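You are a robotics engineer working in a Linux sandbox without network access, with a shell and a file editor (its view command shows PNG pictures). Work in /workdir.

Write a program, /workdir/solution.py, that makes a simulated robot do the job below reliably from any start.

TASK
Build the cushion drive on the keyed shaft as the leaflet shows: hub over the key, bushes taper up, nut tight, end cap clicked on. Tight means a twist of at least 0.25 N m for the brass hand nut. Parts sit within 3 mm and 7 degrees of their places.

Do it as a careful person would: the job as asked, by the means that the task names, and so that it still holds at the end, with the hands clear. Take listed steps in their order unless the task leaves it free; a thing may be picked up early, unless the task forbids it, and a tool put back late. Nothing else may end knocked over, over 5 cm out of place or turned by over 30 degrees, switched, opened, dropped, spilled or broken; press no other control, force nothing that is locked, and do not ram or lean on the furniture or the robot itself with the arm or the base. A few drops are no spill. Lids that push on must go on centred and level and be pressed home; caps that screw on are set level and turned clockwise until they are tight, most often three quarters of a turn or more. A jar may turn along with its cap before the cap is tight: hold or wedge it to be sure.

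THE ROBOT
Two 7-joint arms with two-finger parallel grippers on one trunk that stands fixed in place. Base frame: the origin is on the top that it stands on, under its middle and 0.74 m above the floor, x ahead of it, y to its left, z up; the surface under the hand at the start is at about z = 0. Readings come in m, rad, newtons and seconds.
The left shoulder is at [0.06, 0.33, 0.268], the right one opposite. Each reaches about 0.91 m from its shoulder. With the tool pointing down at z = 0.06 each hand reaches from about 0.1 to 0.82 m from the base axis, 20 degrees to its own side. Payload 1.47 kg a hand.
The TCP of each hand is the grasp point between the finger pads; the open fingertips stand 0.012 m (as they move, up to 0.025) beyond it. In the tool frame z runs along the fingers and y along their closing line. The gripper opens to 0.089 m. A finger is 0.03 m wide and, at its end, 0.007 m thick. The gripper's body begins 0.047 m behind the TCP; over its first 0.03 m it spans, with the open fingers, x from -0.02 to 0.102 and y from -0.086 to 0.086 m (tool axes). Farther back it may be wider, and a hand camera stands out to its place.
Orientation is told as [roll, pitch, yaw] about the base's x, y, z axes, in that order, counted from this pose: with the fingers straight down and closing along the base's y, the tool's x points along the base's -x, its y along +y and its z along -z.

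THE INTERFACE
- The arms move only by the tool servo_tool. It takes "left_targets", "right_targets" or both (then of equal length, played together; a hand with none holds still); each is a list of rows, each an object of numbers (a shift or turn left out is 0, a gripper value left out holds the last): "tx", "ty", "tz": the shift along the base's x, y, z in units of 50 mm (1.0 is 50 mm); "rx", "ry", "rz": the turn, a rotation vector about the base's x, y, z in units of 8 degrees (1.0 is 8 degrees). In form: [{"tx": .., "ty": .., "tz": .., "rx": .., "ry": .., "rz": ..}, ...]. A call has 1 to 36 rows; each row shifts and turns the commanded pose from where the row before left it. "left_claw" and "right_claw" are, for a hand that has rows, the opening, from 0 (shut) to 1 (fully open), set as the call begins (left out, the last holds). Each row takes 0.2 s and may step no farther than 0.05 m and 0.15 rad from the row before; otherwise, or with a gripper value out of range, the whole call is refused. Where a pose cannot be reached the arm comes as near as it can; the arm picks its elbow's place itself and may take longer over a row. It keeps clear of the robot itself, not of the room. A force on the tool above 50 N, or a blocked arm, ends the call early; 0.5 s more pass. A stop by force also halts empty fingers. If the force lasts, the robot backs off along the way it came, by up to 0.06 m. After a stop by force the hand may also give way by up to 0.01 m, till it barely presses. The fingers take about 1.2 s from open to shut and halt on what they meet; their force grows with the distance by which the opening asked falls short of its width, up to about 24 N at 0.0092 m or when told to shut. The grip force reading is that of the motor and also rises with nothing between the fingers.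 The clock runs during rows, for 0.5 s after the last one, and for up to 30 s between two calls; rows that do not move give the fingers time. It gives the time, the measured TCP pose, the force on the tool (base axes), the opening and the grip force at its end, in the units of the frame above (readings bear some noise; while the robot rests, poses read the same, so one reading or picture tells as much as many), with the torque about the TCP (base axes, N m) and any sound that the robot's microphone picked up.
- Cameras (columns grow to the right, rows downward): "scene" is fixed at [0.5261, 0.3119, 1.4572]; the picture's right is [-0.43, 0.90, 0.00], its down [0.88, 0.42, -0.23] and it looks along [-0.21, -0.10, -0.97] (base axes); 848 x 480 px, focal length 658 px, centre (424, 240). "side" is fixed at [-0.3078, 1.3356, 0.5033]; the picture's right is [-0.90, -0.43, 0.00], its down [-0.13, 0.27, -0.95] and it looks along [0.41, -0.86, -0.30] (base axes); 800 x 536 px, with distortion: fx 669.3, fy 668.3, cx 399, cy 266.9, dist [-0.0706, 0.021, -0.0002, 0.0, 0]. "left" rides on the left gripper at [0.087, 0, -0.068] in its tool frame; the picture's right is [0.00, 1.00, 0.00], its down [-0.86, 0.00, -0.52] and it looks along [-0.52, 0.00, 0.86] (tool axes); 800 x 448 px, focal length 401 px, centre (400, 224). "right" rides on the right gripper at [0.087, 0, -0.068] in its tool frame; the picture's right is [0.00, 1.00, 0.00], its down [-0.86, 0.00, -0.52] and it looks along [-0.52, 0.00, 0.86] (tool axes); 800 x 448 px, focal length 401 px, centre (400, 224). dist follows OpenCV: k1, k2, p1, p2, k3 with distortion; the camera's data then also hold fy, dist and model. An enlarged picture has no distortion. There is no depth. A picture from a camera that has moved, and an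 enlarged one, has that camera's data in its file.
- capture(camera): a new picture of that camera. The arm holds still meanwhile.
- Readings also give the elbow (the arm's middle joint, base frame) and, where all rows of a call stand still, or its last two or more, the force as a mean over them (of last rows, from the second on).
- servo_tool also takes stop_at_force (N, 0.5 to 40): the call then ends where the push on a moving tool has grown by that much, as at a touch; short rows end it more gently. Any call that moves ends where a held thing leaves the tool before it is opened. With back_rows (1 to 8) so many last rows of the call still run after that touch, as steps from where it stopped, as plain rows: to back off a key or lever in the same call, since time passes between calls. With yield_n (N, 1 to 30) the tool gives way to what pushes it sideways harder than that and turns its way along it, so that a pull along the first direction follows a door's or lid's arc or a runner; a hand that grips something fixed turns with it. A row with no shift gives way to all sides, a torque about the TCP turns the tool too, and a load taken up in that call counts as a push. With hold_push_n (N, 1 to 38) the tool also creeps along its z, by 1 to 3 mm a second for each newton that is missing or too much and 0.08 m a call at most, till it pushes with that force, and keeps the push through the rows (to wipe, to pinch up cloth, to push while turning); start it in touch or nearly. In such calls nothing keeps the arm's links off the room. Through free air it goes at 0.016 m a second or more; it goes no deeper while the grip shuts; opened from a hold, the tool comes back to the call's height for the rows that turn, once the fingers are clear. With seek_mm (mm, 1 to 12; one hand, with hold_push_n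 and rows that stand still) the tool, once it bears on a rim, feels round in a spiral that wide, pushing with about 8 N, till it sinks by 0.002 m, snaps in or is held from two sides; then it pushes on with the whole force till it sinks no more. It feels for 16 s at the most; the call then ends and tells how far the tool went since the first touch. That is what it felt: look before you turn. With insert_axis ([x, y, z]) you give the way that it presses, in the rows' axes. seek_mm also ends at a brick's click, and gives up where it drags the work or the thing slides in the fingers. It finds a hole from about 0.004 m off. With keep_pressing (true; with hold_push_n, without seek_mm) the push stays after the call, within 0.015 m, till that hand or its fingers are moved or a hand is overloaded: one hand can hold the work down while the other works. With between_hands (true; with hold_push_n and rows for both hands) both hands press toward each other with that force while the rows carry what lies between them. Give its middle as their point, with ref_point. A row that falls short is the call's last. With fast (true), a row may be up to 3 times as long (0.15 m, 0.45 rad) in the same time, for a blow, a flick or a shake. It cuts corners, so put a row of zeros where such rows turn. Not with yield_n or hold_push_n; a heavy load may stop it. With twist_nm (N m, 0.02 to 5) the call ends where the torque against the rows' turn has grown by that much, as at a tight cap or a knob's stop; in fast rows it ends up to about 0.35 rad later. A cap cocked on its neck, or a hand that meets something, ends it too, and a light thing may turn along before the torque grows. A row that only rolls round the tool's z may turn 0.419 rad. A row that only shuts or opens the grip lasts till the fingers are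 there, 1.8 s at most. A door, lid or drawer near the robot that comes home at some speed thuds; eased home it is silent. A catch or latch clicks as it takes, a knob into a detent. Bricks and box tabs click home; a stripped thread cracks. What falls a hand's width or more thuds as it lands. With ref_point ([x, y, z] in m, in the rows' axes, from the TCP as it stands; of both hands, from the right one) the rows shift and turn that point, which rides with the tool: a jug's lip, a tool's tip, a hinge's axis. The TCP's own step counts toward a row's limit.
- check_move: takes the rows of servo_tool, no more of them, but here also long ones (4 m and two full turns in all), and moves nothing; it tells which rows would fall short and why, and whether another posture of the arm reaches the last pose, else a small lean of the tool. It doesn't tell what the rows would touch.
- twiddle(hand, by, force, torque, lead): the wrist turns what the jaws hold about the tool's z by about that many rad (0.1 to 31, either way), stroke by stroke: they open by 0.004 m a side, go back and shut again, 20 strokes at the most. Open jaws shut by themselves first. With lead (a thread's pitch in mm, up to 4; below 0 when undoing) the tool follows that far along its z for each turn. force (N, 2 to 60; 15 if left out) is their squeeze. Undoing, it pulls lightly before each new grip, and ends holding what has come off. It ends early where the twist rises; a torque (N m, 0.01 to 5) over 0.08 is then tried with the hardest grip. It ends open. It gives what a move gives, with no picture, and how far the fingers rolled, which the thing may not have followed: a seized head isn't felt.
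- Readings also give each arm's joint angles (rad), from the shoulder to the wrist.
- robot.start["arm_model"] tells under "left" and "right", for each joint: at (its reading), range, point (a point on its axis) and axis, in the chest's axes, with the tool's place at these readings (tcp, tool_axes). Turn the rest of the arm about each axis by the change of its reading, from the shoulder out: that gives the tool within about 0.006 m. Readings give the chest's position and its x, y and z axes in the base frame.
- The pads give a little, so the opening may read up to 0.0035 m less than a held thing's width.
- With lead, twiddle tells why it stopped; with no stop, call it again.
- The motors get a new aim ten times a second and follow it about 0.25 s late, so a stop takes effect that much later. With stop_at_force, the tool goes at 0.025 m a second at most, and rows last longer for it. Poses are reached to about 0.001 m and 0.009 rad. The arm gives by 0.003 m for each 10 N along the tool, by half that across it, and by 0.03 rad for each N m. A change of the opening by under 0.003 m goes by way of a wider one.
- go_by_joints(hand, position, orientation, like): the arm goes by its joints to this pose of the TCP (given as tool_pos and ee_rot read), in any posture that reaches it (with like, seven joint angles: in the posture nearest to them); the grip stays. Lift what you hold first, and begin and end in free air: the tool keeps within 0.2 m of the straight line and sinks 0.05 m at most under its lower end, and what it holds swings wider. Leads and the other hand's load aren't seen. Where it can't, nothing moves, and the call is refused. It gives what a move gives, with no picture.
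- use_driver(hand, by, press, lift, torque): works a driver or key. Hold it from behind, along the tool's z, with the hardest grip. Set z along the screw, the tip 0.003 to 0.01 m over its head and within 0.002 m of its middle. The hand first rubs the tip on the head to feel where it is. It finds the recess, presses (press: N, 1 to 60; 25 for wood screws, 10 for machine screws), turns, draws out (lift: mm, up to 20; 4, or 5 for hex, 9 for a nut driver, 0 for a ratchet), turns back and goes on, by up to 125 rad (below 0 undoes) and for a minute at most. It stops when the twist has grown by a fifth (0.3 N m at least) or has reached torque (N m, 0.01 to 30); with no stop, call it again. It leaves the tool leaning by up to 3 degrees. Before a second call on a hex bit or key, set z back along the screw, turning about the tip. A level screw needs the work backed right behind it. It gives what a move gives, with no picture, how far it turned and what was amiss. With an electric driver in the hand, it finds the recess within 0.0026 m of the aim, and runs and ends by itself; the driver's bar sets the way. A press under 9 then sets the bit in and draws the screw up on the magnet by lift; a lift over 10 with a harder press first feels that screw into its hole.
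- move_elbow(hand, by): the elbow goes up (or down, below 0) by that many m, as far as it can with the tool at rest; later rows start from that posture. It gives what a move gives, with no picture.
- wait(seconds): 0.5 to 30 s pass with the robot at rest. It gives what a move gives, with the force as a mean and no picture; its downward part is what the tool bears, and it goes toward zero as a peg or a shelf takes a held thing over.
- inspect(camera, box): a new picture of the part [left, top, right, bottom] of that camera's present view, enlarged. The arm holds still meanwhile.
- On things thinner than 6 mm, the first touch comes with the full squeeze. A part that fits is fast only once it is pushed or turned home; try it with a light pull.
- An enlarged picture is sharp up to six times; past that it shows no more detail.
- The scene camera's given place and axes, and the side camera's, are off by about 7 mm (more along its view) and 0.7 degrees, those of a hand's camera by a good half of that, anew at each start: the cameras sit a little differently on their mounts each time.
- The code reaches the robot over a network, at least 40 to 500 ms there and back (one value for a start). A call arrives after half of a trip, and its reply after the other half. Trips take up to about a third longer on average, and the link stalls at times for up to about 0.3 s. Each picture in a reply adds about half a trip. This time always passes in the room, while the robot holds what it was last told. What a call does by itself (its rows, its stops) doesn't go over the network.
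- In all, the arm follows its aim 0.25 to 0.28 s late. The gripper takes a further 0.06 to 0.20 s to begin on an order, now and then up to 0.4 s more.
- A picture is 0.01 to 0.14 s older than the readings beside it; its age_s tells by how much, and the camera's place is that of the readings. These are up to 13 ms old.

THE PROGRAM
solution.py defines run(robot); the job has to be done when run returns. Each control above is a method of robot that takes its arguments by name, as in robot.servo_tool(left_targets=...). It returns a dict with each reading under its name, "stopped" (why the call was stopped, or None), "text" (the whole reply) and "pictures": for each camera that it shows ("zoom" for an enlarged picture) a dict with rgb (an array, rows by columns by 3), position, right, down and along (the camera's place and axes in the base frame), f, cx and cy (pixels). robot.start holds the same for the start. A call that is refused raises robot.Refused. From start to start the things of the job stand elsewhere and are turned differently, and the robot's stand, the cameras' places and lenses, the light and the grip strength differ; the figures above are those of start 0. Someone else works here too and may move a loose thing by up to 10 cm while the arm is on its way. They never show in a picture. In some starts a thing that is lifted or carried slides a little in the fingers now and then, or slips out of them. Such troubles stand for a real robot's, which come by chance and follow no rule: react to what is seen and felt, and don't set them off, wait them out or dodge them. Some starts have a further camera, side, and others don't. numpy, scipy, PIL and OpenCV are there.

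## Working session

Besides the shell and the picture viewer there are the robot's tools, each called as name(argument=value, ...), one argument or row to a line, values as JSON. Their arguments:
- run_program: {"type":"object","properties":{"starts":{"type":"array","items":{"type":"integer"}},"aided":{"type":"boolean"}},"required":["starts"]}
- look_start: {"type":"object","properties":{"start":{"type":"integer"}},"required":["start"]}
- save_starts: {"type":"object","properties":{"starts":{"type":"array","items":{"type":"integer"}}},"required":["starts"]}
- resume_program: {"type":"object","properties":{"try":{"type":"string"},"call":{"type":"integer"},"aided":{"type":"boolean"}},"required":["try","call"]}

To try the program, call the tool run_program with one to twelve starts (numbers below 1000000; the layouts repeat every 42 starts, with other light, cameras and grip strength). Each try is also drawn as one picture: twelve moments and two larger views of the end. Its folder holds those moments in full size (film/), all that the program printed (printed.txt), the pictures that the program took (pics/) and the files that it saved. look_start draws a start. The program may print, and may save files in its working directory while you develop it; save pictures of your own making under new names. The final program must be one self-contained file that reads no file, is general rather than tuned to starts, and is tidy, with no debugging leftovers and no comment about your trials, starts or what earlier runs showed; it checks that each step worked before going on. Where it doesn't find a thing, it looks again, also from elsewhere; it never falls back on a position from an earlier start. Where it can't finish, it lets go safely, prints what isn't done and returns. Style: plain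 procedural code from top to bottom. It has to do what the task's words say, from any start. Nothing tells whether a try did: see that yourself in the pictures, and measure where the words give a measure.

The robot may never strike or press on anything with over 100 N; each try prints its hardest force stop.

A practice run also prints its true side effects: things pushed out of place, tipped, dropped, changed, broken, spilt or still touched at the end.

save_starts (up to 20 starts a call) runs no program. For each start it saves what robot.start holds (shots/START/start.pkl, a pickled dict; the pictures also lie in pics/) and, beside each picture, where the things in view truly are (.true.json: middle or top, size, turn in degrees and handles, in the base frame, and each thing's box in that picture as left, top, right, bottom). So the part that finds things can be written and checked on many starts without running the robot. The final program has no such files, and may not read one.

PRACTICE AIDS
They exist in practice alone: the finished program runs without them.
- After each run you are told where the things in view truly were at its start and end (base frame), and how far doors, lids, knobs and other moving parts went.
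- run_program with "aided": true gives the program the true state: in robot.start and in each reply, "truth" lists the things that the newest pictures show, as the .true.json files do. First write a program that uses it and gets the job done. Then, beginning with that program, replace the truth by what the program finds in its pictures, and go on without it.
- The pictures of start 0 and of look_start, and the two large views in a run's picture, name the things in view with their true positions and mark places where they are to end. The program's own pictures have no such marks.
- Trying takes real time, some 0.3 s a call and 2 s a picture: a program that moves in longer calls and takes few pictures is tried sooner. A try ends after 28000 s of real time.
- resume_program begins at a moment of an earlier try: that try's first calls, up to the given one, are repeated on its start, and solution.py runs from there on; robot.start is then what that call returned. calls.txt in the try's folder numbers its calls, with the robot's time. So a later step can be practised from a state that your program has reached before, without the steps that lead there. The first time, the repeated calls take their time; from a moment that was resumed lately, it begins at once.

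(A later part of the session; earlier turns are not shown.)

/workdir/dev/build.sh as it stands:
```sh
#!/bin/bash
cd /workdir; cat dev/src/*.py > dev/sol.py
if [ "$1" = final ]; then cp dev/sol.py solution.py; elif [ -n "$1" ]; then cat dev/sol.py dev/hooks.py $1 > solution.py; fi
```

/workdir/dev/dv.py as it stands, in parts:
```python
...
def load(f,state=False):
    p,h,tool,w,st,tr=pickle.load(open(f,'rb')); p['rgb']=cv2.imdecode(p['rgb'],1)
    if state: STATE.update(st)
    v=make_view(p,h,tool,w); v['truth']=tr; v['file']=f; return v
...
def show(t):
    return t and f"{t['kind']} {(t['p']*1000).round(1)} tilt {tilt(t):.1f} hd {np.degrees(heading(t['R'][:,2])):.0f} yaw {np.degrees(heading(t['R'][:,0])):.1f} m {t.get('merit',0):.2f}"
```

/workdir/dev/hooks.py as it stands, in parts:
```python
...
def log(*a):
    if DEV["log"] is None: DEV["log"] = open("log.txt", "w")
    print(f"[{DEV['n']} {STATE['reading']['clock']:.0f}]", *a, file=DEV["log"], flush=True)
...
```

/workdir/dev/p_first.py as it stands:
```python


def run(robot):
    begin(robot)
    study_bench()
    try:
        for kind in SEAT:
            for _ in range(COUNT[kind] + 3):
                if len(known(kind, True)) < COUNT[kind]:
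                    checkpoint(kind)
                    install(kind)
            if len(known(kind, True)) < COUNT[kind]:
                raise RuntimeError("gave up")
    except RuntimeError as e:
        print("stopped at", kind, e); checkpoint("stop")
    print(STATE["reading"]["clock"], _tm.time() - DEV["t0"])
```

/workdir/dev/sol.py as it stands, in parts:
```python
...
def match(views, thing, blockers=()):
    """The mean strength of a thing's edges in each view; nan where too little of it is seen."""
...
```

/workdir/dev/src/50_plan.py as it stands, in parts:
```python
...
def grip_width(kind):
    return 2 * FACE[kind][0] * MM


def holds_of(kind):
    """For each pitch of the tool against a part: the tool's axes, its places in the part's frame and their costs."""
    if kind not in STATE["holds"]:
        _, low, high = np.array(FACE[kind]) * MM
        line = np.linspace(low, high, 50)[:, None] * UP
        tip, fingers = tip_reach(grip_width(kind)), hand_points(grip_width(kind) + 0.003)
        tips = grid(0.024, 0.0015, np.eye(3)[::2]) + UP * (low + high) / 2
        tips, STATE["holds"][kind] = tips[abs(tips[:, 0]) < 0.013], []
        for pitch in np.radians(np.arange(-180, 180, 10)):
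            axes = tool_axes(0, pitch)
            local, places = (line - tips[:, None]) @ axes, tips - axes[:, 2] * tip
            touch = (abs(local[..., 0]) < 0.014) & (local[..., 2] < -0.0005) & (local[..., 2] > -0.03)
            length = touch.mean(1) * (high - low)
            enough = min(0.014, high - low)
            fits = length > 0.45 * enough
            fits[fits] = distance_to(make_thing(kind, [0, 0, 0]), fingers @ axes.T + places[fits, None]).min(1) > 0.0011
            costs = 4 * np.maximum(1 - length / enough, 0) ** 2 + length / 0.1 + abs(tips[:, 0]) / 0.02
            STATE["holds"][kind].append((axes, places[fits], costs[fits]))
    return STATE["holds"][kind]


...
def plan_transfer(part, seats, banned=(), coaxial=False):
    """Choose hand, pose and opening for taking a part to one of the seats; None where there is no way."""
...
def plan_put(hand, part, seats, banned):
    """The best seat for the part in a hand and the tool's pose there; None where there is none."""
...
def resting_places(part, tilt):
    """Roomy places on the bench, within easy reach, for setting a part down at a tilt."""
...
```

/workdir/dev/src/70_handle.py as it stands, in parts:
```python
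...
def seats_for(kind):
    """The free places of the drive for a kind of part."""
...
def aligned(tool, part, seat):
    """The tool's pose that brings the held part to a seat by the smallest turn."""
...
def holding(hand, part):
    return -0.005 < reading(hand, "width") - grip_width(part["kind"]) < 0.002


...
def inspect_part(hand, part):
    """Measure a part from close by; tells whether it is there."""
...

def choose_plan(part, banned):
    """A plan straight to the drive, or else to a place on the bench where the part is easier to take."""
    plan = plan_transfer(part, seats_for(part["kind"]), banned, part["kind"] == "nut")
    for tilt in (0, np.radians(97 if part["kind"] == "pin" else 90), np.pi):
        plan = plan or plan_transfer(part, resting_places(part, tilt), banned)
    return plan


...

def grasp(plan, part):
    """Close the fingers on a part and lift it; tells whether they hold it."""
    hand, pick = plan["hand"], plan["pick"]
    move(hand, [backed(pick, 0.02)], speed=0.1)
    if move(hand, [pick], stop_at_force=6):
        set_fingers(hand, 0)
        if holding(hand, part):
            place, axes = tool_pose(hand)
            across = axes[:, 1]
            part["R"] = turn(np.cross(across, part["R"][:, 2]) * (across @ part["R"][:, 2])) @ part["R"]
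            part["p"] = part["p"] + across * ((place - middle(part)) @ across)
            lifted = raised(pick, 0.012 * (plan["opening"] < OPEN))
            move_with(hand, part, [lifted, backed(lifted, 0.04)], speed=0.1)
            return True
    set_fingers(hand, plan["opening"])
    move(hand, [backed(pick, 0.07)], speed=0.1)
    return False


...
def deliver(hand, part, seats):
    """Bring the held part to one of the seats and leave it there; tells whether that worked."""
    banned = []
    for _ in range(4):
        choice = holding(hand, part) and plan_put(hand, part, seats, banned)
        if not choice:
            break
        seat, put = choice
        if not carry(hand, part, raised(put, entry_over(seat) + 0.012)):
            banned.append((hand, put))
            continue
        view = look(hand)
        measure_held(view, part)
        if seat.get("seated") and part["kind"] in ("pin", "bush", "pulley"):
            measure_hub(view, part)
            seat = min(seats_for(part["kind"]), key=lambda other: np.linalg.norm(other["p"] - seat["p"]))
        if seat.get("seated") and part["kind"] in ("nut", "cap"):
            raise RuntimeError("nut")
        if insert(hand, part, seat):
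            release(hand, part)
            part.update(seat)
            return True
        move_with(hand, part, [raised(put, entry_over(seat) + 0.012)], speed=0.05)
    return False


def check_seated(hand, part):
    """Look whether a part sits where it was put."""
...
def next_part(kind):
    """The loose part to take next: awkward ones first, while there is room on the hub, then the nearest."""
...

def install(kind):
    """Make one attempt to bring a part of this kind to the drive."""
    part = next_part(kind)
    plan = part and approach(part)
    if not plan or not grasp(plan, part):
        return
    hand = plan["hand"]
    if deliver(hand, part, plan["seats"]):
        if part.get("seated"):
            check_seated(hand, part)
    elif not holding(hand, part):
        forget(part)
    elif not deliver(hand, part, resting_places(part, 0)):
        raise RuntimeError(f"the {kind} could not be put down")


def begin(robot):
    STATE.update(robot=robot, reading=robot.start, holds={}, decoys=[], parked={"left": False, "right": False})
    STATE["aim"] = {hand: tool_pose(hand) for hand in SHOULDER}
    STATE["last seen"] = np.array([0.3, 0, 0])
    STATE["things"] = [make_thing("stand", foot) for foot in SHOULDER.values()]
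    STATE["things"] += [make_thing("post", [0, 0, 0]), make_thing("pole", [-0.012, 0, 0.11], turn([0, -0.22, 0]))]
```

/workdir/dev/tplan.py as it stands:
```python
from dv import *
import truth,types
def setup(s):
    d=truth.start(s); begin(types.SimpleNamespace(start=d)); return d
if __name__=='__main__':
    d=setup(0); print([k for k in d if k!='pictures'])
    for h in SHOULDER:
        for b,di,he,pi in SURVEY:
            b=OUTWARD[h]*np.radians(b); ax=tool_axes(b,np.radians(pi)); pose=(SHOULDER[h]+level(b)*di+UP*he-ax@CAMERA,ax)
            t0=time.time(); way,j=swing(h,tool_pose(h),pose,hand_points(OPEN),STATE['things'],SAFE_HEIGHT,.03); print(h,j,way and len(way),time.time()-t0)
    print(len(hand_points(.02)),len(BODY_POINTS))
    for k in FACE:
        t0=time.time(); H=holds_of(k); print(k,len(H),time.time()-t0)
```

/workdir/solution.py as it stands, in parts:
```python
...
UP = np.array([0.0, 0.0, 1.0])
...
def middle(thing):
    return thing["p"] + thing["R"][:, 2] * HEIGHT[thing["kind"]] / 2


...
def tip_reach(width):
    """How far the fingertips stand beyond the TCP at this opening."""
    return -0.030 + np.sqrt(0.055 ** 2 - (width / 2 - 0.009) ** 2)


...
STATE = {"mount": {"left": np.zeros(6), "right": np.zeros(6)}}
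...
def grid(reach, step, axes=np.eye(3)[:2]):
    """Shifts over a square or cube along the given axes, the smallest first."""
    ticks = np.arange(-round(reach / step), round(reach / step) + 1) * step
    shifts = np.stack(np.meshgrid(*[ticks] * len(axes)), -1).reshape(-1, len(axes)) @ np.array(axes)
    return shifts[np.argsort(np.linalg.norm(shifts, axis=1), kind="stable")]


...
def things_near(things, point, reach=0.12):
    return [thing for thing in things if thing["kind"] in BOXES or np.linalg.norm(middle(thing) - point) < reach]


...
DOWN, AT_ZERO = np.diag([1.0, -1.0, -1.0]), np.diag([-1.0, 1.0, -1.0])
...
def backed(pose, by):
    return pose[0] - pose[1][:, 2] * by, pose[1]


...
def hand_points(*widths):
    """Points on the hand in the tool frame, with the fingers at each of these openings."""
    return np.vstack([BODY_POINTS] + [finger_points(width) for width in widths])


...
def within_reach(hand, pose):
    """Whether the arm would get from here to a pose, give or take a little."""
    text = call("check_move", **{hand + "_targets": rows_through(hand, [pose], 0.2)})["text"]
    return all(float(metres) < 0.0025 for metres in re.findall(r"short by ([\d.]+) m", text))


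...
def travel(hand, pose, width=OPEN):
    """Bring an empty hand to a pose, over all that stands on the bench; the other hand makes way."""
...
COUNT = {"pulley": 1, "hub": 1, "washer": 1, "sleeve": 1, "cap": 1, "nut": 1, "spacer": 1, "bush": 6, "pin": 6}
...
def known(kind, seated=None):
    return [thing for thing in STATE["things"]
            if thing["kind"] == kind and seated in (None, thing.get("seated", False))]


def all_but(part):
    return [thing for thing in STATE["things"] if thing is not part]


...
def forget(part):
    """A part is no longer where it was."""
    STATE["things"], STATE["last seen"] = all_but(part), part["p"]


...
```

```bash
cd /workdir/dev; python3 - <<'E'
s=open('src/50_plan.py').read()
s=s.replace('''        tips = grid(0.024, 0.0015, np.eye(3)[::2]) + UP * (low + high) / 2
        tips, STATE["holds"][kind] = tips[abs(tips[:, 0]) < 0.013], []
''','''        tips = grid(0.024, 0.0015, [[0.55, 0, 0], UP]) + UP * (low + high) / 2
        STATE["holds"][kind] = []
''')
s=s.replace("tip, fingers = tip_reach(grip_width(kind)), hand_points(grip_width(kind) + 0.003)","tip, fingers = tip_reach(grip_width(kind)), hand_points(grip_width(kind) + 0.003)\n        fingers = fingers[(fingers[:, 1] >= 0) & (fingers[:, 2] > -0.07)]")
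open('src/50_plan.py','w').write(s)
s=open('src/70_handle.py').read()
a=s.index("def choose_plan"); b=s.index("def grasp")
s=s[:a]+'''def choose_plan(part, banned, aside=False):
    """A plan straight to the drive, or else to a place on the bench where the part is easier to take."""
    plan = None if aside else plan_transfer(part, seats_for(part["kind"]), banned, part["kind"] == "nut")
    for tilt in (0, np.radians(97 if part["kind"] == "pin" else 90), np.pi):
        plan = plan or plan_transfer(part, resting_places(part, tilt), banned)
    return plan


def in_the_way(part, banned):
    """A loose neighbour without which the part could be taken."""
    things = STATE["things"]
    loose = [thing for thing in things_near(all_but(part), part["p"], 0.2)
             if thing["kind"] in COUNT and not thing.get("seated")]
    for other in sorted(loose, key=lambda thing: np.linalg.norm(thing["p"] - part["p"])):
        STATE["things"] = all_but(other)
        plan, STATE["things"] = choose_plan(part, banned), things
        if plan:
            return other
    return None


def approach(part, aside):
    """Plan, go over the part and measure it, till the plan stands; None where there is none for now."""
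    banned = []
    for _ in range(10):
        plan = choose_plan(part, banned, aside)
        if plan is None:
            other = not aside and in_the_way(part, banned)
            return transfer(other, aside=True) if other else None
        hand, pick, before = plan["hand"], plan["pick"], dict(part)
        if travel(hand, backed(pick, 0.07), plan["opening"]):
            if not inspect_part(hand, part):
                STATE["decoys"] += [middle(part)] * int(before["merit"] < 0.5)
                return forget(part)
            plan["pick"] = aligned(pick, before, part)
            if np.linalg.norm(plan["pick"][0] - pick[0]) > 0.004 or np.sum(plan["pick"][1] * pick[1]) < 2.99:
                continue
            if within_reach(hand, plan["pick"]):
                return plan
        banned.append((hand, pick))
    return None


'''+s[b:]
a=s.index("def install"); b=s.index("def begin")
s=s[:a]+'''def transfer(part, aside=False):
    """Make one attempt to bring a part to the drive, or to set it aside."""
    plan = approach(part, aside)
    if not plan or not grasp(plan, part):
        return
    hand = plan["hand"]
    if deliver(hand, part, plan["seats"]):
        if part.get("seated"):
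            check_seated(hand, part)
    elif not holding(hand, part):
        forget(part)
    elif not deliver(hand, part, resting_places(part, 0)):
        raise RuntimeError(f"the {part['kind']} could not be put down")


'''+s[b:]
s=s.replace("            part.update(seat)\n            return True","            part.update(seat, merit=0.4)\n            return True")
open('src/70_handle.py','w').write(s)
s=open('p_first.py').read()
s=s.replace("install(kind)","part = next_part(kind)\n                    if part: transfer(part)")
open('p_first.py','w').write(s)
E
./build.sh /workdir/dev/p_first.py; python3 - <<'E'
from dv import *
from tplan import setup
setup(19); STATE.update(pickle.load(open('../runs/010_start19/s0056.pkl','rb')))
t0=time.time(); holds_of('pin'); print(time.time()-t0)
for p in known('pin',False)[-2:]:
    t0=time.time(); r=choose_plan(p,[]); print(time.time()-t0,r and (r['hand'],r['cost'],show(r['seats'][0])))
    if r is None: print(show(in_the_way(p,[])),time.time()-t0); continue
    before=r['pick']; STATE['reading']=dict(STATE['reading']); h=r['hand']
    STATE['reading'][h+'_tool_pos']=before[0]; STATE['reading'][h+'_ee_rot']=Rotation.from_matrix(before[1]@AT_ZERO).as_euler('xyz')
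    s,put=plan_put(h,p,r['seats'],[]); print(show(s),put[0],put[1][:,2],before[1][:,2]); print(aligned(before,p,s)[0])
E
cat > lint.py <<'E'
import ast,sys,builtins,symtable
src=open(sys.argv[1]).read(); top=symtable.symtable(src,'x','exec'); G={s.get_name() for s in top.get_symbols() if s.is_assigned() or s.is_imported() or s.is_namespace()}; used=set()
def walk(t):
    for s in t.get_symbols():
        if s.is_referenced() and (s.is_global() or t is top):
            used.add(s.get_name())
            if s.get_name() not in G and not hasattr(builtins,s.get_name()): print('undefined',s.get_name(),'in',t.get_name())
    for c in t.get_children(): walk(c)
walk(top); print('unused',sorted(G-used))
if len(sys.argv)>2: print('long',[i+1 for i,l in enumerate(src.split('\n')) if len(l)>120], len(src.split('\n')),'lines')
E
python3 lint.py ../solution.py
```

```text
0.4818892478942871
4.360014915466309 None
sleeve [280.4 406.3   0. ] tilt 0.0 hd 73 yaw -0.0 m 0.72 6.977898597717285
3.727210283279419 ('left', np.float64(5.225959571964768), 'pin [263.1  28.7  28.3] tilt 0.0 hd 0 yaw 0.0 m 0.00')
pin [263.1  28.7  28.3] tilt 0.0 hd 0 yaw 0.0 m 0.00 [0.243  0.0171 0.0615] [ 0.6634  0.383  -0.6428] [ 0.7313  0.0112 -0.682 ]
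[0.2863 0.029  0.0615]
unused ['distance_table', 'fixed_edges', 'restore', 'run']
```

run_program(
  starts=[19,34,2,5],
  aided=true,
)

```text
start 19: the program ran to its end; ended at 848 s after 409 calls; force stops 0; side effects: drive nut is still touched; picture: runs/013_start19/film.png
truly, at the start (base frame, m): small steel hub middle [0.283, 0.195, 0.023], turned 176.0 degrees; drive pin middle [0.16, 0.372, 0.008], turned -57.0 degrees; red rubber bush middle [0.448, 0.085, 0.011], turned 22.0 degrees; drive pin middle [0.546, 0.359, 0.018], turned 13.0 degrees; red rubber bush middle [0.389, 0.008, 0.011], turned -142.0 degrees; drive pin middle [0.201, 0.09, 0.008], turned 123.0 degrees; red rubber bush middle [0.12, -0.198, 0.011], turned 111.0 degrees; drive pin middle [0.326, 0.497, 0.018], turned -77.0 degrees; red rubber bush middle [0.451, 0.198, 0.011], turned -118.0 degrees; drive pin middle [0.055, 0.243, 0.018], turned -99.0 degrees; red rubber bush middle [0.459, 0.028, 0.011], turned 141.0 degrees; drive pin middle [0.487, 0.37, 0.018], turned -155.0 degrees; red rubber bush middle [0.408, -0.231, 0.011], turned -22.0 degrees; bronze bearing sleeve middle [0.281, 0.407, 0.019], turned -22.0 degrees; blue pulley middle [0.322, -0.113, 0.016], turned -83.0 degrees; thick steel washer middle [0.469, -0.1, 0.004], turned -109.0 degrees
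truly, at the end (base frame, m): small steel hub middle [0.3, 0.05, 0.051], turned -92.0 degrees; drive pin middle [0.264, 0.072, 0.046], turned -120.0 degrees; red rubber bush middle [0.263, 0.03, 0.051], turned 38.0 degrees; drive pin middle [0.301, 0.092, 0.046], turned -35.0 degrees; red rubber bush middle [0.336, 0.069, 0.051], turned -146.0 degrees; drive pin middle [0.337, 0.07, 0.046], turned 33.0 degrees; red rubber bush middle [0.335, 0.028, 0.051], turned 16.0 degrees; drive pin middle [0.335, 0.028, 0.046], turned -152.0 degrees; red rubber bush middle [0.298, 0.008, 0.051], turned 126.0 degrees; drive pin middle [0.262, 0.03, 0.046], turned -84.0 degrees; red rubber bush middle [0.264, 0.072, 0.051], turned 159.0 degrees; drive pin middle [0.298, 0.008, 0.046], turned 143.0 degrees; red rubber bush middle [0.301, 0.092, 0.051], turned 21.0 degrees; bronze bearing sleeve middle [0.299, 0.05, 0.055], turned -98.0 degrees; blue pulley middle [0.299, 0.049, 0.057], turned -91.0 degrees; thick steel washer middle [0.3, 0.05, 0.079], turned -97.0 degrees
stopped at nut nut
848.0 1455.7063074111938

start 34: the program ran to its end; ended at 801 s after 442 calls; force stops 0; side effects: drive nut is still touched; picture: runs/013_start34/film.png
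truly, at the start (base frame, m): small steel hub middle [0.115, 0.143, 0.023], turned 31.0 degrees; drive pin middle [0.517, 0.47, 0.018], turned -177.0 degrees; red rubber bush middle [0.414, 0.094, 0.011], turned 143.0 degrees; drive pin middle [0.258, 0.41, 0.018], turned -118.0 degrees; red rubber bush middle [0.442, -0.053, 0.011], turned 24.0 degrees; drive pin middle [0.241, 0.46, 0.018], turned 135.0 degrees; red rubber bush middle [0.474, 0.132, 0.011], turned 13.0 degrees; drive pin middle [0.237, 0.29, 0.018], turned 133.0 degrees; red rubber bush middle [0.109, 0.031, 0.011], turned -91.0 degrees; drive pin middle [0.475, 0.304, 0.018], turned 52.0 degrees; red rubber bush middle [0.519, 0.247, 0.011], turned -22.0 degrees; drive pin middle [0.059, 0.259, 0.018], turned -142.0 degrees; red rubber bush middle [0.407, 0.154, 0.011], turned -44.0 degrees; bronze bearing sleeve middle [0.319, 0.325, 0.019], turned -72.0 degrees; blue pulley middle [0.28, -0.053, 0.016], turned -102.0 degrees; thick steel washer middle [0.35, -0.187, 0.004], turned -174.0 degrees
truly, at the end (base frame, m): small steel hub middle [0.3, 0.15, 0.051], turned -87.0 degrees; drive pin middle [0.263, 0.169, 0.046], turned 119.0 degrees; red rubber bush middle [0.301, 0.108, 0.051], turned 133.0 degrees; drive pin middle [0.337, 0.131, 0.046], turned -166.0 degrees; red rubber bush middle [0.263, 0.17, 0.051], turned 32.0 degrees; drive pin middle [0.335, 0.173, 0.046], turned 85.0 degrees; red rubber bush middle [0.264, 0.128, 0.051], turned -7.0 degrees; drive pin middle [0.298, 0.192, 0.046], turned 104.0 degrees; red rubber bush middle [0.335, 0.173, 0.051], turned -40.0 degrees; drive pin middle [0.265, 0.127, 0.046], turned 13.0 degrees; red rubber bush middle [0.298, 0.192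, 0.051], turned -42.0 degrees; drive pin middle [0.302, 0.108, 0.046], turned -122.0 degrees; red rubber bush middle [0.337, 0.131, 0.051], turned -46.0 degrees; bronze bearing sleeve middle [0.3, 0.15, 0.055], turned -99.0 degrees; blue pulley middle [0.3, 0.15, 0.057], turned -88.0 degrees; thick steel washer middle [0.3, 0.15, 0.079], turned -140.0 degrees
stopped at nut nut
800.5 1283.3806676864624

start 2: the program ran to its end; ended at 710 s after 352 calls; force stops 0; side effects: drive nut is still touched; picture: runs/013_start2/film.png
truly, at the start (base frame, m): small steel hub middle [0.147, 0.064, 0.023], turned -154.0 degrees; drive pin middle [0.094, 0.192, 0.018], turned 43.0 degrees; red rubber bush middle [0.442, -0.106, 0.011], turned 67.0 degrees; drive pin middle [0.16, 0.219, 0.018], turned 164.0 degrees; red rubber bush middle [0.438, -0.158, 0.011], turned -20.0 degrees; drive pin middle [0.314, 0.315, 0.018], turned -107.0 degrees; red rubber bush middle [0.469, -0.207, 0.011], turned 87.0 degrees; drive pin middle [0.346, 0.109, 0.018], turned 18.0 degrees; red rubber bush middle [0.467, -0.255, 0.011], turned -60.0 degrees; drive pin middle [0.332, -0.13, 0.019], turned -26.0 degrees; red rubber bush middle [0.481, -0.32, 0.011], turned -14.0 degrees; drive pin middle [0.401, -0.226, 0.018], turned -177.0 degrees; red rubber bush middle [0.272, -0.341, 0.011], turned -86.0 degrees; bronze bearing sleeve middle [0.378, 0.329, 0.019], turned -176.0 degrees; blue pulley middle [0.128, -0.167, 0.016], turned -69.0 degrees; thick steel washer middle [0.325, -0.169, 0.004], turned -151.0 degrees
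truly, at the end (base frame, m): small steel hub middle [0.3, -0.05, 0.051], turned -90.0 degrees; drive pin middle [0.264, -0.071, 0.046], turned 12.0 degrees; red rubber bush middle [0.264, -0.071, 0.051], turned 82.0 degrees; drive pin middle [0.337, -0.029, 0.046], turned -121.0 degrees; red rubber bush middle [0.264, -0.029, 0.051], turned 17.0 degrees; drive pin middle [0.337, -0.071, 0.046], turned -164.0 degrees; red rubber bush middle [0.337, -0.029, 0.051], turned 115.0 degrees; drive pin middle [0.264, -0.029, 0.046], turned -4.0 degrees; red rubber bush middle [0.337, -0.071, 0.051], turned -24.0 degrees; drive pin middle [0.301, -0.092, 0.046], turned 34.0 degrees; red rubber bush middle [0.3, -0.092, 0.051], turned 30.0 degrees; drive pin middle [0.3, -0.008, 0.046], turned -126.0 degrees; red rubber bush middle [0.301, -0.008, 0.051], turned -21.0 degrees; bronze bearing sleeve middle [0.301, -0.05, 0.055], turned 124.0 degrees; blue pulley middle [0.301, -0.051, 0.057], turned -91.0 degrees; thick steel washer middle [0.3, -0.05, 0.079], turned -137.0 degrees
stopped at nut nut
709.7 1200.5916438102722

start 5: the program ran to its end; ended at 625 s after 340 calls; force stops 0; side effects: drive nut is still touched; picture: runs/013_start5/film.png
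truly, at the start (base frame, m): small steel hub middle [0.132, 0.07, 0.023], turned -88.0 degrees; drive pin middle [0.213, 0.208, 0.018], turned -67.0 degrees; red rubber bush middle [0.329, 0.126, 0.011], turned -48.0 degrees; drive pin middle [0.342, 0.447, 0.018], turned -41.0 degrees; red rubber bush middle [0.39, 0.004, 0.011], turned 109.0 degrees; drive pin middle [0.214, 0.147, 0.018], turned -94.0 degrees; red rubber bush middle [0.403, 0.083, 0.011], turned 37.0 degrees; drive pin middle [0.173, 0.191, 0.018], turned -38.0 degrees; red rubber bush middle [0.336, 0.029, 0.011], turned -55.0 degrees; drive pin middle [0.3, 0.229, 0.018], turned 6.0 degrees; red rubber bush middle [0.121, -0.146, 0.011], turned -70.0 degrees; drive pin middle [0.431, 0.136, 0.018], turned 150.0 degrees; red rubber bush middle [0.029, -0.202, 0.011], turned 103.0 degrees; bronze bearing sleeve middle [0.429, 0.235, 0.019], turned -140.0 degrees; blue pulley middle [0.245, -0.18, 0.016], turned -70.0 degrees; thick steel washer middle [0.285, -0.333, 0.004], turned -32.0 degrees
truly, at the end (base frame, m): small steel hub middle [0.25, 0.0, 0.051], turned -93.0 degrees; drive pin middle [0.248, -0.042, 0.046], turned -90.0 degrees; red rubber bush middle [0.214, 0.022, 0.051], turned -40.0 degrees; drive pin middle [0.287, 0.019, 0.046], turned -127.0 degrees; red rubber bush middle [0.212, -0.02, 0.051], turned 120.0 degrees; drive pin middle [0.252, 0.042, 0.046], turned -107.0 degrees; red rubber bush middle [0.248, -0.042, 0.051], turned -16.0 degrees; drive pin middle [0.285, -0.023, 0.046], turned -48.0 degrees; red rubber bush middle [0.285, -0.022, 0.051], turned -57.0 degrees; drive pin middle [0.212, -0.019, 0.046], turned -33.0 degrees; red rubber bush middle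 [0.251, 0.042, 0.051], turned -52.0 degrees; drive pin middle [0.215, 0.023, 0.046], turned 118.0 degrees; red rubber bush middle [0.287, 0.02, 0.051], turned 57.0 degrees; bronze bearing sleeve middle [0.25, 0.0, 0.055], turned 173.0 degrees; blue pulley middle [0.25, 0.0, 0.057], turned -32.0 degrees; thick steel washer middle [0.25, 0.0, 0.079], turned 29.0 degrees
stopped at nut nut
624.8 988.027444601059
```

```bash
cd /workdir; cat > dev/lg.sh <<'E'
#!/bin/bash
# lg.sh run start from to : log lines between call numbers
awk -v a=${3:-0} -v b=${4:-99999} '{if (match($0,/^\[[0-9]+/)) n=substr($0,2,RLENGTH-1)+0; if(n>=a&&n<=b) print}' /workdir/runs/$1_start$2/log.txt | sed -e 's/  */ /g' -e 's/\[ /[/g' -e 's/ \]/]/g' -e 's/0000000[0-9]*//g' -e 's/stop_at_force/saf/' | cut -c1-${W:-190}
E
chmod +x dev/lg.sh; dev/lg.sh 013 5 44 | grep -v -e " look " -e gbj | head -150
```

```text
[45 115] move right [0.132 0.07 0.126] ok err [0.1 -0.6 -0.] [3. 2. -3.] F [-0.2 0. -0.2] w 0.0481 {'width': 0.048}
[46 115] <inspect_part 1.9s> True hub [132. 70.3 -0.] tilt 0.0 hd 73 yaw -178.6 m 0.69 moved [0. 0.1 -0.] | true off [0. -0.3 -0.2] tilt 0 yaw -88.0
[48 118] move right [0.132 0.07 0.076] ok err [0. -1.1 -1.] [3. 2. -1.] F [-0.3 0.6 0.2] w 0.0481 {'speed': 0.1}
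[49 120] move right [0.132 0.07 0.056] ok err [0.1 -0.7 -0.4] [3. 2. -1.] F [-0.3 0. 0.3] w 0.0481 {'saf': 6}
[50 121] move right [0.132 0.07 0.056] ok err [-0.1 -0.5 -0.4] [3. -4. -1.] F [-0.8 -1.3 1.8] w 0.034 {'width': 0}
[51 123] move right [0.132 0.07 0.108] ok err [-0.3 -0.8 -0.3] [-3. -2. -2.] F [-0.4 0.3 -6.2] w 0.034 {'speed': 0.1}
[51 123] <plan_put 0.1s> lean 0 seat [0.2502 0. 0.0277]
[52 126] move right [0.25 -0. 0.196] ok err [1.1 -0.9 0.2] [-3. -1. -6.] F [0.5 -1. -6.7] w 0.034 {'speed': 0.15}
[53 126] <measure_held 0.1s> shift(tool) [0.14 0.01 -0.23] turn [0. 0.3 -0.1] hub [251.6 -0.9 140.8] tilt 0.3 hd 179 yaw 179.8 m 0.68 | true off [-0.5 -0.1 -0.1] tilt 0 yaw -90.0
[54 127] move right [0.25 -0. 0.187] ok err [1.1 -0.4 0.4] [-1. -5. -5.] F [-0.3 -1.1 -7.] w 0.034 {'speed': 0.05}
[55 132] servo_tool stopped: stopped in row 3 (right hand): the force on the tool changed by as much as was asked []
[55 132] move right [0.25 -0. 0.08] ok err [0. -0.1 3.4] [5. -5. -7.] F [-0.1 1. -5.5] w 0.034 {'saf': 8}
[55 132] <insert 7.2s> True off seat [0.3 0.2 0.4]
[56 134] move right [0.25 -0. 0.084] ok err [0.2 -1. 0.5] [-9. 1. 2.] F [0.5 -0.5 0.2] w 0.0397 {'width': 0.04}
[57 136] move right [0.25 -0. 0.159] ok err [0.6 -0.4 0.] [-8. -1. 2.] F [-0.5 -0.8 0.8] w 0.0397 {'speed': 0.1}
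[58 136] <check_seated 1.6s> True hub [250.3 -0.2 27.7] tilt 0.0 hd 3 yaw 179.7 m 0.68 | true off [-0.3 0.2 0.] tilt 0 yaw -90.0
[58 136] CHECKPOINT pin
[58 136] <plan_transfer 1.1s> pin right cost 0.24 open 0.026 lean 0 pick [0.214 0.147 0.0451] to drive
[59 139] move right [0.25 -0.001 0.21] ok err [0.4 -1.2 -0.4] [-5. 1. 7.] F [0.1 0.1 -0.1] w 0.0397 
[61 142] move right [0.214 0.147 0.115] ok err [1.2 -0. 0.2] [1. 3. -1.] F [0.4 0.1 0.9] w 0.0255 {'width': 0.026}
[62 142] <inspect_part 1.8s> True pin [214.3 147.5 -0.] tilt 0.0 hd 71 yaw 0.0 m 0.63 moved [0.3 0.5 -0.] | true off [-0.3 -0.5 0.3] tilt 0 yaw -94.0
[64 144] move right [0.214 0.148 0.065] ok err [1.8 0.3 0.4] [1. 3. -1.] F [-0.3 0.1 0.] w 0.0255 {'speed': 0.1}
[65 145] move right [0.214 0.148 0.045] ok err [1.5 -0. 0.4] [1. 3. -1.] F [0. -0.8 0.2] w 0.0255 {'saf': 6}
[66 147] move right [0.214 0.148 0.045] ok err [1.6 0.2 0.6] [0. -5. -2.] F [0.1 0. -0.4] w 0.0121 {'width': 0}
[67 148] move right [0.214 0.148 0.097] ok err [0.7 -0.2 0.1] [0. -5. -2.] F [0.1 0.2 0.1] w 0.0121 {'speed': 0.1}
[67 148] <plan_put 0.4s> lean 0 seat [0.2505 0.0418 0.0283]
[68 151] move right [0.251 0.042 0.093] ok err [0.5 -1.1 -0.2] [4. 0. -1.] F [0.3 0.2 0.] w 0.0121 {'speed': 0.15}
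[69 151] <measure_held 0.1s> shift(tool) [0.16 0.11 0.2] turn [-0. -1.2 -0.] pin [251. 40.6 47.3] tilt 1.0 hd 54 yaw -10.0 m 0.39 | true off [-0.2 0.1 0.9] tilt 0 yaw -105.0
[69 151] <measure_hub 0.1s> hub [250.3 -0.1 27.7] tilt 0.0 hd 68 yaw 179.7 m 0.68
[70 153] move right [0.25 0.042 0.085] ok err [-0. -0.1 0.1] [0. -3. 2.] F [-0.2 0.2 -0.1] w 0.0121 {'speed': 0.05}
[71 154] move right [0.25 0.042 0.071] ok err [0.8 0.6 2.8] [0. -3. -0.] F [-1.3 -1. 7.2] w 0.0121 {'saf': 8}
[71 154] <insert 2.0s> True off seat [0.9 0.6 -0.2]
[72 156] move right [0.25 0.042 0.071] ok err [0.8 0.5 3.] [0. -3. -0.] F [0. -0.6 -0.6] w 0.0176 {'width': 0.018}
[73 158] move right [0.25 0.042 0.146] ok err [0.1 0.3 0.4] [2. -4. 1.] F [0.6 -0.6 0.] w 0.0176 {'speed': 0.1}
[74 158] <check_seated 1.4s> True pin [251.4 41.9 28.3] tilt 0.0 hd 52 yaw 0.0 m 0.50 | true off [-0.4 0.1 -0.] tilt 0 yaw -105.0
[74 158] CHECKPOINT pin
[74 158] <plan_transfer 2.2s> pin left cost 1.39 open 0.026 lean 10 pick [0.1762 0.1879 0.0447] to drive
[75 162] move right [0.25 0.042 0.21] ok err [-0.4 -1. 0.3] [3. -2. 1.] F [1. 0.2 -0.8] w 0.0176 
[77 168] move right [0.06 -0.77 0.42] ok err [1.1 -0.3 0.3] [0. 0. -1.] F [0.8 1.2 -0.5] w 0.0871 {'width': 0.089}
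[79 173] move left [0.184 0.179 0.114] ok err [-0.5 -0.3 0.4] [3. 5. 2.] F [0.1 0.5 -0.1] w 0.0255 {'width': 0.026}
[80 173] <inspect_part 1.7s> True pin [173.5 190.9 -0.] tilt 0.0 hd -66 yaw -0.0 m 0.58 moved [0.1 -0.4 -0.] | true off [-0.5 0.1 0.3] tilt 0 yaw -38.0
[82 175] move left [0.178 0.185 0.064] ok err [0. -0.2 -0.1] [1. 4. 2.] F [0.6 0.1 0.2] w 0.0255 {'speed': 0.1}
[83 177] move left [0.176 0.188 0.045] ok err [-0.7 0.6 -0.7] [-0. 2. 1.] F [-0.4 -0.3 -0.7] w 0.0255 {'saf': 6}
[84 178] move left [0.176 0.188 0.045] ok err [-0.6 0.5 -0.6] [-0. 2. 2.] F [0.4 0.2 -0.2] w 0.0123 {'width': 0}
[85 180] move left [0.181 0.182 0.096] ok err [-0.9 0.3 -0.9] [-0. 2. 2.] F [0.2 0.1 -0.8] w 0.0118 {'speed': 0.1}
[85 180] <plan_put 0.3s> lean 10 seat [0.2866 -0.0213 0.0283]
[86 186] move left [0.288 -0.024 0.092] ok err [-0.5 0.1 -0.8] [-7. 2. -1.] F [0.1 0.9 -0.2] w 0.0118 {'speed': 0.15}
[87 186] <measure_held 0.1s> shift(tool) [-0.66 0.19 0.12] turn [0.1 -0. -0.5] pin [285.6 -21. 46.9] tilt 0.3 hd 90 yaw -9.0 m 0.42 | true off [0.4 -0.1 0.4] tilt 0 yaw -47.0
[87 186] <measure_hub 0.1s> hub [250.1 -0.4 27.7] tilt 0.0 hd 54 yaw 179.0 m 0.68
[88 187] move left [0.288 -0.026 0.083] ok err [-0.6 -0.2 0.3] [-5. 0. 0.] F [0.2 -0.1 -0.2] w 0.0118 {'speed': 0.05}
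[89 189] servo_tool stopped: stopped in row 1 (left hand): the force on the tool changed by as much as was asked []
[89 189] move left [0.288 -0.026 0.069] ok err [-0.3 -0.1 2.9] [-5. 0. 0.] F [-0.5 0.9 0.8] w 0.0118 {'saf': 8}
[89 189] <insert 3.3s> True off seat [-0.3 -0.3 -0.1]
[90 190] move left [0.288 -0.026 0.072] ok err [0. 0. 0.] [0. 0. 0.] F [-1.3 0.2 0.3] w 0.0174 {'width': 0.018}
[91 192] move left [0.288 -0.026 0.147] ok err [0.6 0.9 0.1] [2. 1. 0.] F [0.3 -0.7 0.9] w 0.0174 {'speed': 0.1}
[92 192] <check_seated 1.5s> True pin [286.1 -22.5 28.3] tilt 0.0 hd -106 yaw -0.0 m 0.49 | true off [-0.1 0.5 -0.] tilt 0 yaw -47.0
[92 192] CHECKPOINT pin
[92 192] <plan_transfer 1.3s> pin left cost 0.86 open 0.026 lean 10 pick [0.2166 0.2052 0.0447] to drive
[93 196] move left [0.289 -0.025 0.21] ok err [-0.2 1.1 0.8] [2. 1. -0.] F [-0.1 0.3 0.2] w 0.0174 
[95 199] move left [0.226 0.198 0.114] ok err [0.6 -0.4 -1.3] [4. 4. -8.] F [0. -0.5 -0.1] w 0.0259 {'width': 0.026}
[96 199] <inspect_part 1.6s> True pin [213. 207.7 -0.] tilt 0.0 hd -45 yaw -0.0 m 0.60 moved [-0.2 -0.2 0.] | true off [-0. 0.3 0.3] tilt 0 yaw -67.0
[98 202] move left [0.219 0.203 0.064] ok err [0.2 -0.2 -0.6] [5. 5. -4.] F [-0.4 -0.3 0.5] w 0.0259 {'speed': 0.1}
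[99 203] move left [0.216 0.205 0.045] ok err [0.3 -0.5 0.2] [5. 5. -4.] F [-0.5 0.6 0.9] w 0.0259 {'saf': 6}
[100 205] move left [0.216 0.205 0.045] ok err [0.2 -0.4 0.] [4. 4. -4.] F [-0.2 -0.7 -0.2] w 0.0122 {'width': 0}
[101 206] move left [0.222 0.201 0.096] ok err [0.1 -0.1 -0.3] [5. 5. -4.] F [0. 0.7 -0.1] w 0.0122 {'speed': 0.1}
[101 206] <plan_put 0.2s> lean 10 seat [0.2493 -0.0423 0.0283]
[102 212] move left [0.252 -0.046 0.092] ok err [0.4 -1.1 0.4] [3. -2. 1.] F [-1.2 -0.8 -0.3] w 0.0122 {'speed': 0.15}
[103 212] <measure_held 0.1s> shift(tool) [0.1 0.4 0.39] turn [0. 0.2 -0.3] pin [249.4 -43.5 47.7] tilt 0.3 hd -167 yaw -20.9 m 0.39 | true off [0.7 0.6 0.5] tilt 1 yaw -88.0
[103 212] <measure_hub 0.1s> hub [250.1 -0.6 27.7] tilt 0.0 hd 69 yaw 178.6 m 0.68
[104 214] move left [0.252 -0.046 0.084] ok err [0.1 -0.7 0.5] [2. 3. 1.] F [-0.6 -0.6 -1.3] w 0.0122 {'speed': 0.05}
[105 215] move left [0.252 -0.046 0.07] ok err [-0.1 -0.4 2.8] [3. 4. 0.] F [-1.1 3.5 5.8] w 0.0122 {'saf': 8}
[105 215] <insert 4.2s> True off seat [-0.3 -0.3 -0.2]
[106 217] move left [0.252 -0.046 0.07] ok err [-0.1 -0.3 2.7] [2. 4. -1.] F [-0.9 -0.8 -0.8] w 0.0178 {'width': 0.018}
[107 219] move left [0.252 -0.046 0.145] ok err [-0.2 -0.2 -0.2] [2. 4. -1.] F [0.3 -0.4 0.4] w 0.0178 {'speed': 0.1}
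[108 219] <check_seated 1.8s> True pin [249.3 -42.9 28.3] tilt 0.0 hd -99 yaw -0.0 m 0.52 | true off [-0.3 0.9 -0.] tilt 0 yaw -88.0
[108 219] CHECKPOINT pin
[108 219] <plan_transfer 0.3s> pin left cost 0.45 open 0.026 lean 0 pick [0.3008 0.2288 0.0451] to drive
[109 221] move left [0.252 -0.047 0.21] ok err [0.2 0. -0.6] [-2. -1. -0.] F [-0.4 0.4 -0.1] w 0.0178 
[111 224] move left [0.301 0.229 0.115] ok err [0.1 -0.9 0.] [2. 0. -1.] F [0. 0.2 -0.1] w 0.0257 {'width': 0.026}
[112 224] <inspect_part 2.4s> True pin [300.7 228.4 -0.] tilt 0.0 hd -163 yaw 0.0 m 0.55 moved [-0.1 -0.3 -0.] | true off [-0.7 0.6 0.3] tilt 0 yaw 6.0
[114 227] move left [0.301 0.228 0.065] ok err [0.3 -0.6 0.9] [0. -2. -1.] F [-0.7 -0.5 -0.3] w 0.0257 {'speed': 0.1}
[115 228] move left [0.301 0.228 0.045] ok err [0. -0.5 1.] [0. -2. -1.] F [-0.7 -0.1 -1.] w 0.0257 {'saf': 6}
[116 230] move left [0.301 0.228 0.045] ok err [-0.1 -0.5 0.8] [0. -2. -1.] F [-0.6 -0.4 0.] w 0.0117 {'width': 0}
[117 231] move left [0.301 0.228 0.097] ok err [0.1 -0.3 0.5] [0. -2. -1.] F [0.9 -0.2 -0.1] w 0.0117 {'speed': 0.1}
[117 231] <plan_put 0.2s> lean 0 seat [0.2132 -0.0207 0.0283]
[118 237] move left [0.213 -0.021 0.094] ok err [0.3 -0.6 -0.2] [-3. -1. -0.] F [1. 1. -0.2] w 0.0117 {'speed': 0.15}
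[119 237] <measure_held 0.1s> shift(tool) [-0.69 0.31 0.03] turn [0. -0.4 0.] pin [213.7 -20.5 47.5] tilt 0.3 hd -141 yaw -37.1 m 0.42 | true off [0.4 0.6 -0.2] tilt 0 yaw -31.0
[119 237] <measure_hub 0.1s> hub [250.1 -0.4 27.7] tilt 0.0 hd 120 yaw 178.6 m 0.68
[120 238] move left [0.213 -0.021 0.085] ok err [0.2 -0.1 0.5] [4. -3. -0.] F [-0.1 0.1 -0.2] w 0.0117 {'speed': 0.05}
[121 240] servo_tool stopped: stopped in row 1 (left hand): the force on the tool changed by as much as was asked []
[121 240] move left [0.213 -0.021 0.071] ok err [0.1 -0.9 2.9] [4. -3. -0.] F [0.3 0.2 1.1] w 0.0117 {'saf': 8}
[121 240] <insert 4.7s> True off seat [0.2 -0.7 -0.1]
[122 241] move left [0.213 -0.022 0.074] ok err [0.1 0. -0.1] [2. -1. -0.] F [-0.5 0.1 -0.2] w 0.0174 {'width': 0.018}
[123 243] move left [0.213 -0.022 0.149] ok err [-0.8 0.3 0.3] [-1. -2. 0.] F [-0.7 0.2 -0.3] w 0.0174 {'speed': 0.1}
[124 243] <check_seated 1.5s> True pin [213.8 -21.3 28.3] tilt 0.0 hd -65 yaw -0.0 m 0.35 | true off [0.2 0.3 -0.] tilt 0 yaw -31.0
[124 243] CHECKPOINT pin
[124 243] <plan_transfer 0.3s> pin left cost 0.35 open 0.026 lean 0 pick [0.3422 0.4465 0.0451] to drive
[125 245] move left [0.212 -0.022 0.21] ok err [0. 0.5 0.1] [0. 0. 0.] F [0.3 0.4 -0.2] w 0.0174 
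[127 248] move left [0.342 0.446 0.115] ok err [0. -0.5 0.5] [-4. 0. -6.] F [0.4 -0.6 0.3] w 0.0256 {'width': 0.026}
[128 248] <inspect_part 1.4s> True pin [342.3 446.3 -0.] tilt 0.0 hd -3 yaw -0.0 m 0.60 moved [0.1 -0.1 0.] | true off [-0.3 0.7 0.3] tilt 0 yaw -41.0
[130 251] move left [0.342 0.446 0.065] ok err [0.3 -0.1 -0.3] [-4. 0. -6.] F [0.3 0.4 -0.3] w 0.0256 {'speed': 0.1}
[131 252] move left [0.342 0.446 0.045] ok err [1. -0.2 -0.3] [-3. -0. -6.] F [0. 0.7 0.1] w 0.0256 {'saf': 6}
[132 254] move left [0.342 0.446 0.045] ok err [0.9 -0.2 -0.3] [-3. -0. -6.] F [-0.1 -0.6 0.9] w 0.0121 {'width': 0}
[133 255] move left [0.342 0.446 0.097] ok err [0.5 -0.7 0.3] [-3. -0. -6.] F [0.7 -0.1 -0.1] w 0.0121 {'speed': 0.1}
[133 255] <plan_put 0.2s> lean 0 seat [0.287 0.0197 0.0283]
[134 262] move left [0.287 0.019 0.093] ok err [0.5 -1.1 -0.4] [1. -1. -5.] F [0.2 0.1 -0.8] w 0.0121 {'speed': 0.15}
[135 262] <measure_held 0.1s> shift(tool) [-0.36 0.01 0.02] turn [0. -0.1 0.] pin [287.8 19. 47.3] tilt 0.2 hd -131 yaw -82.4 m 0.41 | true off [0.3 0. -0.] tilt 0 yaw -123.0
[135 262] <measure_hub 0.1s> hub [250.1 -0.2 27.7] tilt 0.0 hd 157 yaw -179.7 m 0.68
[136 264] move left [0.286 0.02 0.084] ok err [0.4 -0.7 -0.5] [2. -2. -7.] F [-0.5 -0.2 -1.8] w 0.0121 {'speed': 0.05}
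[137 265] servo_tool stopped: stopped in row 1 (left hand): the force on the tool changed by as much as was asked []
[137 265] move left [0.286 0.02 0.07] ok err [0.6 -1.5 3.1] [2. -2. -7.] F [0.1 -0.6 0.8] w 0.0121 {'saf': 8}
[137 265] <insert 4.7s> True off seat [0.6 -1.4 0.1]
[138 267] move left [0.286 0.018 0.073] ok err [0. 0. -0.1] [-1. -2. 0.] F [-0.5 -0.8 0.2] w 0.0173 {'width': 0.018}
[139 269] move left [0.286 0.018 0.148] ok err [0. 1.1 -0.3] [-1. -2. 0.] F [-0.2 0.3 -0.4] w 0.0173 {'speed': 0.1}
[140 269] <check_seated 1.5s> True pin [287. 19.9 28.3] tilt 0.0 hd -82 yaw -0.0 m 0.38 | true off [-0. 0.1 -0.] tilt 0 yaw -124.0
[140 269] CHECKPOINT pin
[140 269] <plan_transfer 0.2s> pin left cost 0.29 open 0.026 lean 0 pick [0.431 0.1355 0.0451] to drive
[141 270] move left [0.286 0.02 0.21] ok err [-1.1 0.9 -1.4] [-1. -0. 0.] F [0.1 0.1 0.1] w 0.0173 
[143 274] move left [0.431 0.136 0.115] ok err [-0.9 -0. -0.6] [-1. 3. 3.] F [-0.6 0.5 0.3] w 0.0252 {'width': 0.026}
[144 274] <inspect_part 1.6s> True pin [430.9 135.2 -0.] tilt 0.0 hd -95 yaw -0.0 m 0.56 moved [-0.2 -0.3 0.] | true off [0.1 0.8 0.3] tilt 0 yaw 150.0
[146 277] move left [0.431 0.135 0.065] ok err [-1.2 0.7 -0.5] [-2. 1. 3.] F [-0.1 0.2 0.7] w 0.0252 {'speed': 0.1}
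[147 278] move left [0.431 0.135 0.045] ok err [-1.3 0.4 -0.1] [-2. 1. 3.] F [1.1 -0.9 0.1] w 0.0252 {'saf': 6}
[148 280] move left [0.431 0.135 0.045] ok err [-1.3 0.5 0.] [-2. 1. -6.] F [0.3 0.2 -0.1] w 0.0119 {'width': 0}
[149 281] move left [0.431 0.135 0.097] ok err [-1. 0.7 -1.4] [-2. 1. -6.] F [0.2 -0.2 -0.8] w 0.0119 {'speed': 0.1}
[149 281] <plan_put 0.1s> lean 0 seat [0.2137 0.0207 0.0283]
[150 287] move left [0.213 0.022 0.093] ok err [-0.9 -0.2 -0.8] [0. -0. -1.] F [-0.1 0. 0.6] w 0.0119 {'speed': 0.15}
[151 287] <measure_held 0.1s> shift(tool) [-0.29 -0.06 0.21] turn [0.1 -0.3 0.] pin [212.6 20.9 46.7] tilt 0.3 hd -69 yaw -32.1 m 0.39 | true off [0.3 0.2 0.6] tilt 1 yaw 118.0
[151 287] <measure_hub 0.1s> hub [250.2 -0.3 27.7] tilt 0.0 hd -171 yaw 178.7 m 0.68
[152 288] move left [0.214 0.023 0.084] ok err [0.3 -0.5 -0.2] [-4. -3. 1.] F [-0.1 -0.6 -0.5] w 0.0119 {'speed': 0.05}
[153 290] servo_tool stopped: stopped in row 1 (left hand): the force on the tool changed by as much as was asked []
[153 290] move left [0.214 0.023 0.071] ok err [-0.2 -0.3 3.] [-4. -3. -1.] F [-1. 0.4 1.2] w 0.0119 {'saf': 8}
[153 290] <insert 4.8s> True off seat [-0.1 -0.5 0.]
[154 291] move left [0.213 0.022 0.074] ok err [0. 0. -0.1] [0. 0. 0.] F [-0.6 -0.4 0.1] w 0.0175 {'width': 0.018}
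[155 293] move left [0.213 0.022 0.149] ok err [0.4 -0.9 0.8] [-1. -0. 0.] F [-0.1 -0.9 0.3] w 0.0175 {'speed': 0.1}
[156 293] <check_seated 1.7s> True pin [214.2 21. 28.3] tilt 0.0 hd -56 yaw 0.0 m 0.51 | true off [-0.2 -0. -0.] tilt 0 yaw 117.0
[156 293] CHECKPOINT bush
[156 293] <plan_transfer 1.5s> bush right cost 2.81 open 0.036 lean 20 pick [0.0265 -0.1951 0.0325] to drive
[157 296] move left [0.214 0.021 0.21] ok err [-0.4 0.7 -1.] [1. 0. 2.] F [-0.2 0. -1.2] w 0.0175 
[159 301] move left [0.06 0.77 0.42] ok err [1.1 -0.6 -1.3] [-2. 0. -0.] F [-0.1 -0.5 0.] w 0.0879 {'width': 0.089}
[161 307] move right [0.021 -0.172 0.098] ok err [1.4 0.1 0.9] [-9. -1. 1.] F [-0.2 -0.3 -0.1] w 0.0358 {'width': 0.036}
[162 307] <inspect_part 1.6s> True bush [28.9 -201.9 -0.] tilt 0.0 hd -90 yaw 0.0 m 0.67 moved [0.6 0.7 -0.] | true off [0.1 -0.1 0.5] tilt 0 yaw 103.0
[164 309] move right [0.025 -0.188 0.051] ok err [-0.2 0. 1.] [-7. 0. 1.] F [0.9 -0.2 0.3] w 0.0358 {'speed': 0.1}
[165 311] move right [0.027 -0.194 0.032] ok err [0.4 0.6 0.6] [-5. 1. -1.] F [-0.2 0.5 -0.4] w 0.0358 {'saf': 6}
[166 312] move right [0.027 -0.194 0.032] ok err [0.6 0.6 0.6] [-5. 1. 1.] F [-0.1 -0.6 -0.7] w 0.0221 {'width': 0}
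[167 314] move right [0.024 -0.181 0.082] ok err [-0.9 -0.6 0.3] [-5. 1. 1.] F [-0.1 -0.2 -0.5] w 0.0221 {'speed': 0.1}
[167 314] <plan_put 0.3s> lean 20 seat [0.287 0.0199 0.0395]
[168 320] move right [0.291 0.027 0.109] ok err [-0.3 -0.7 1.2] [-0. -4. -2.] F [0.4 0.5 -0.2] w 0.0221 {'speed': 0.15}
[169 320] <measure_held 0.1s> shift(tool) [-0.65 0.39 0.74] turn [0. 0.2 -0.1] bush [286.7 18.3 76.5] tilt 0.4 hd -145 yaw -44.0 m 0.48 | true off [0.4 0.8 -0.] tilt 1 yaw 59.0
[169 320] <measure_hub 0.1s> hub [250.4 -0.6 27.7] tilt 0.0 hd -176 yaw 178.7 m 0.68
[170 322] move right [0.291 0.028 0.1] ok err [0.4 -0.8 1.] [-1. 4. -0.] F [-0.1 0.3 -0.5] w 0.0221 {'speed': 0.05}
```

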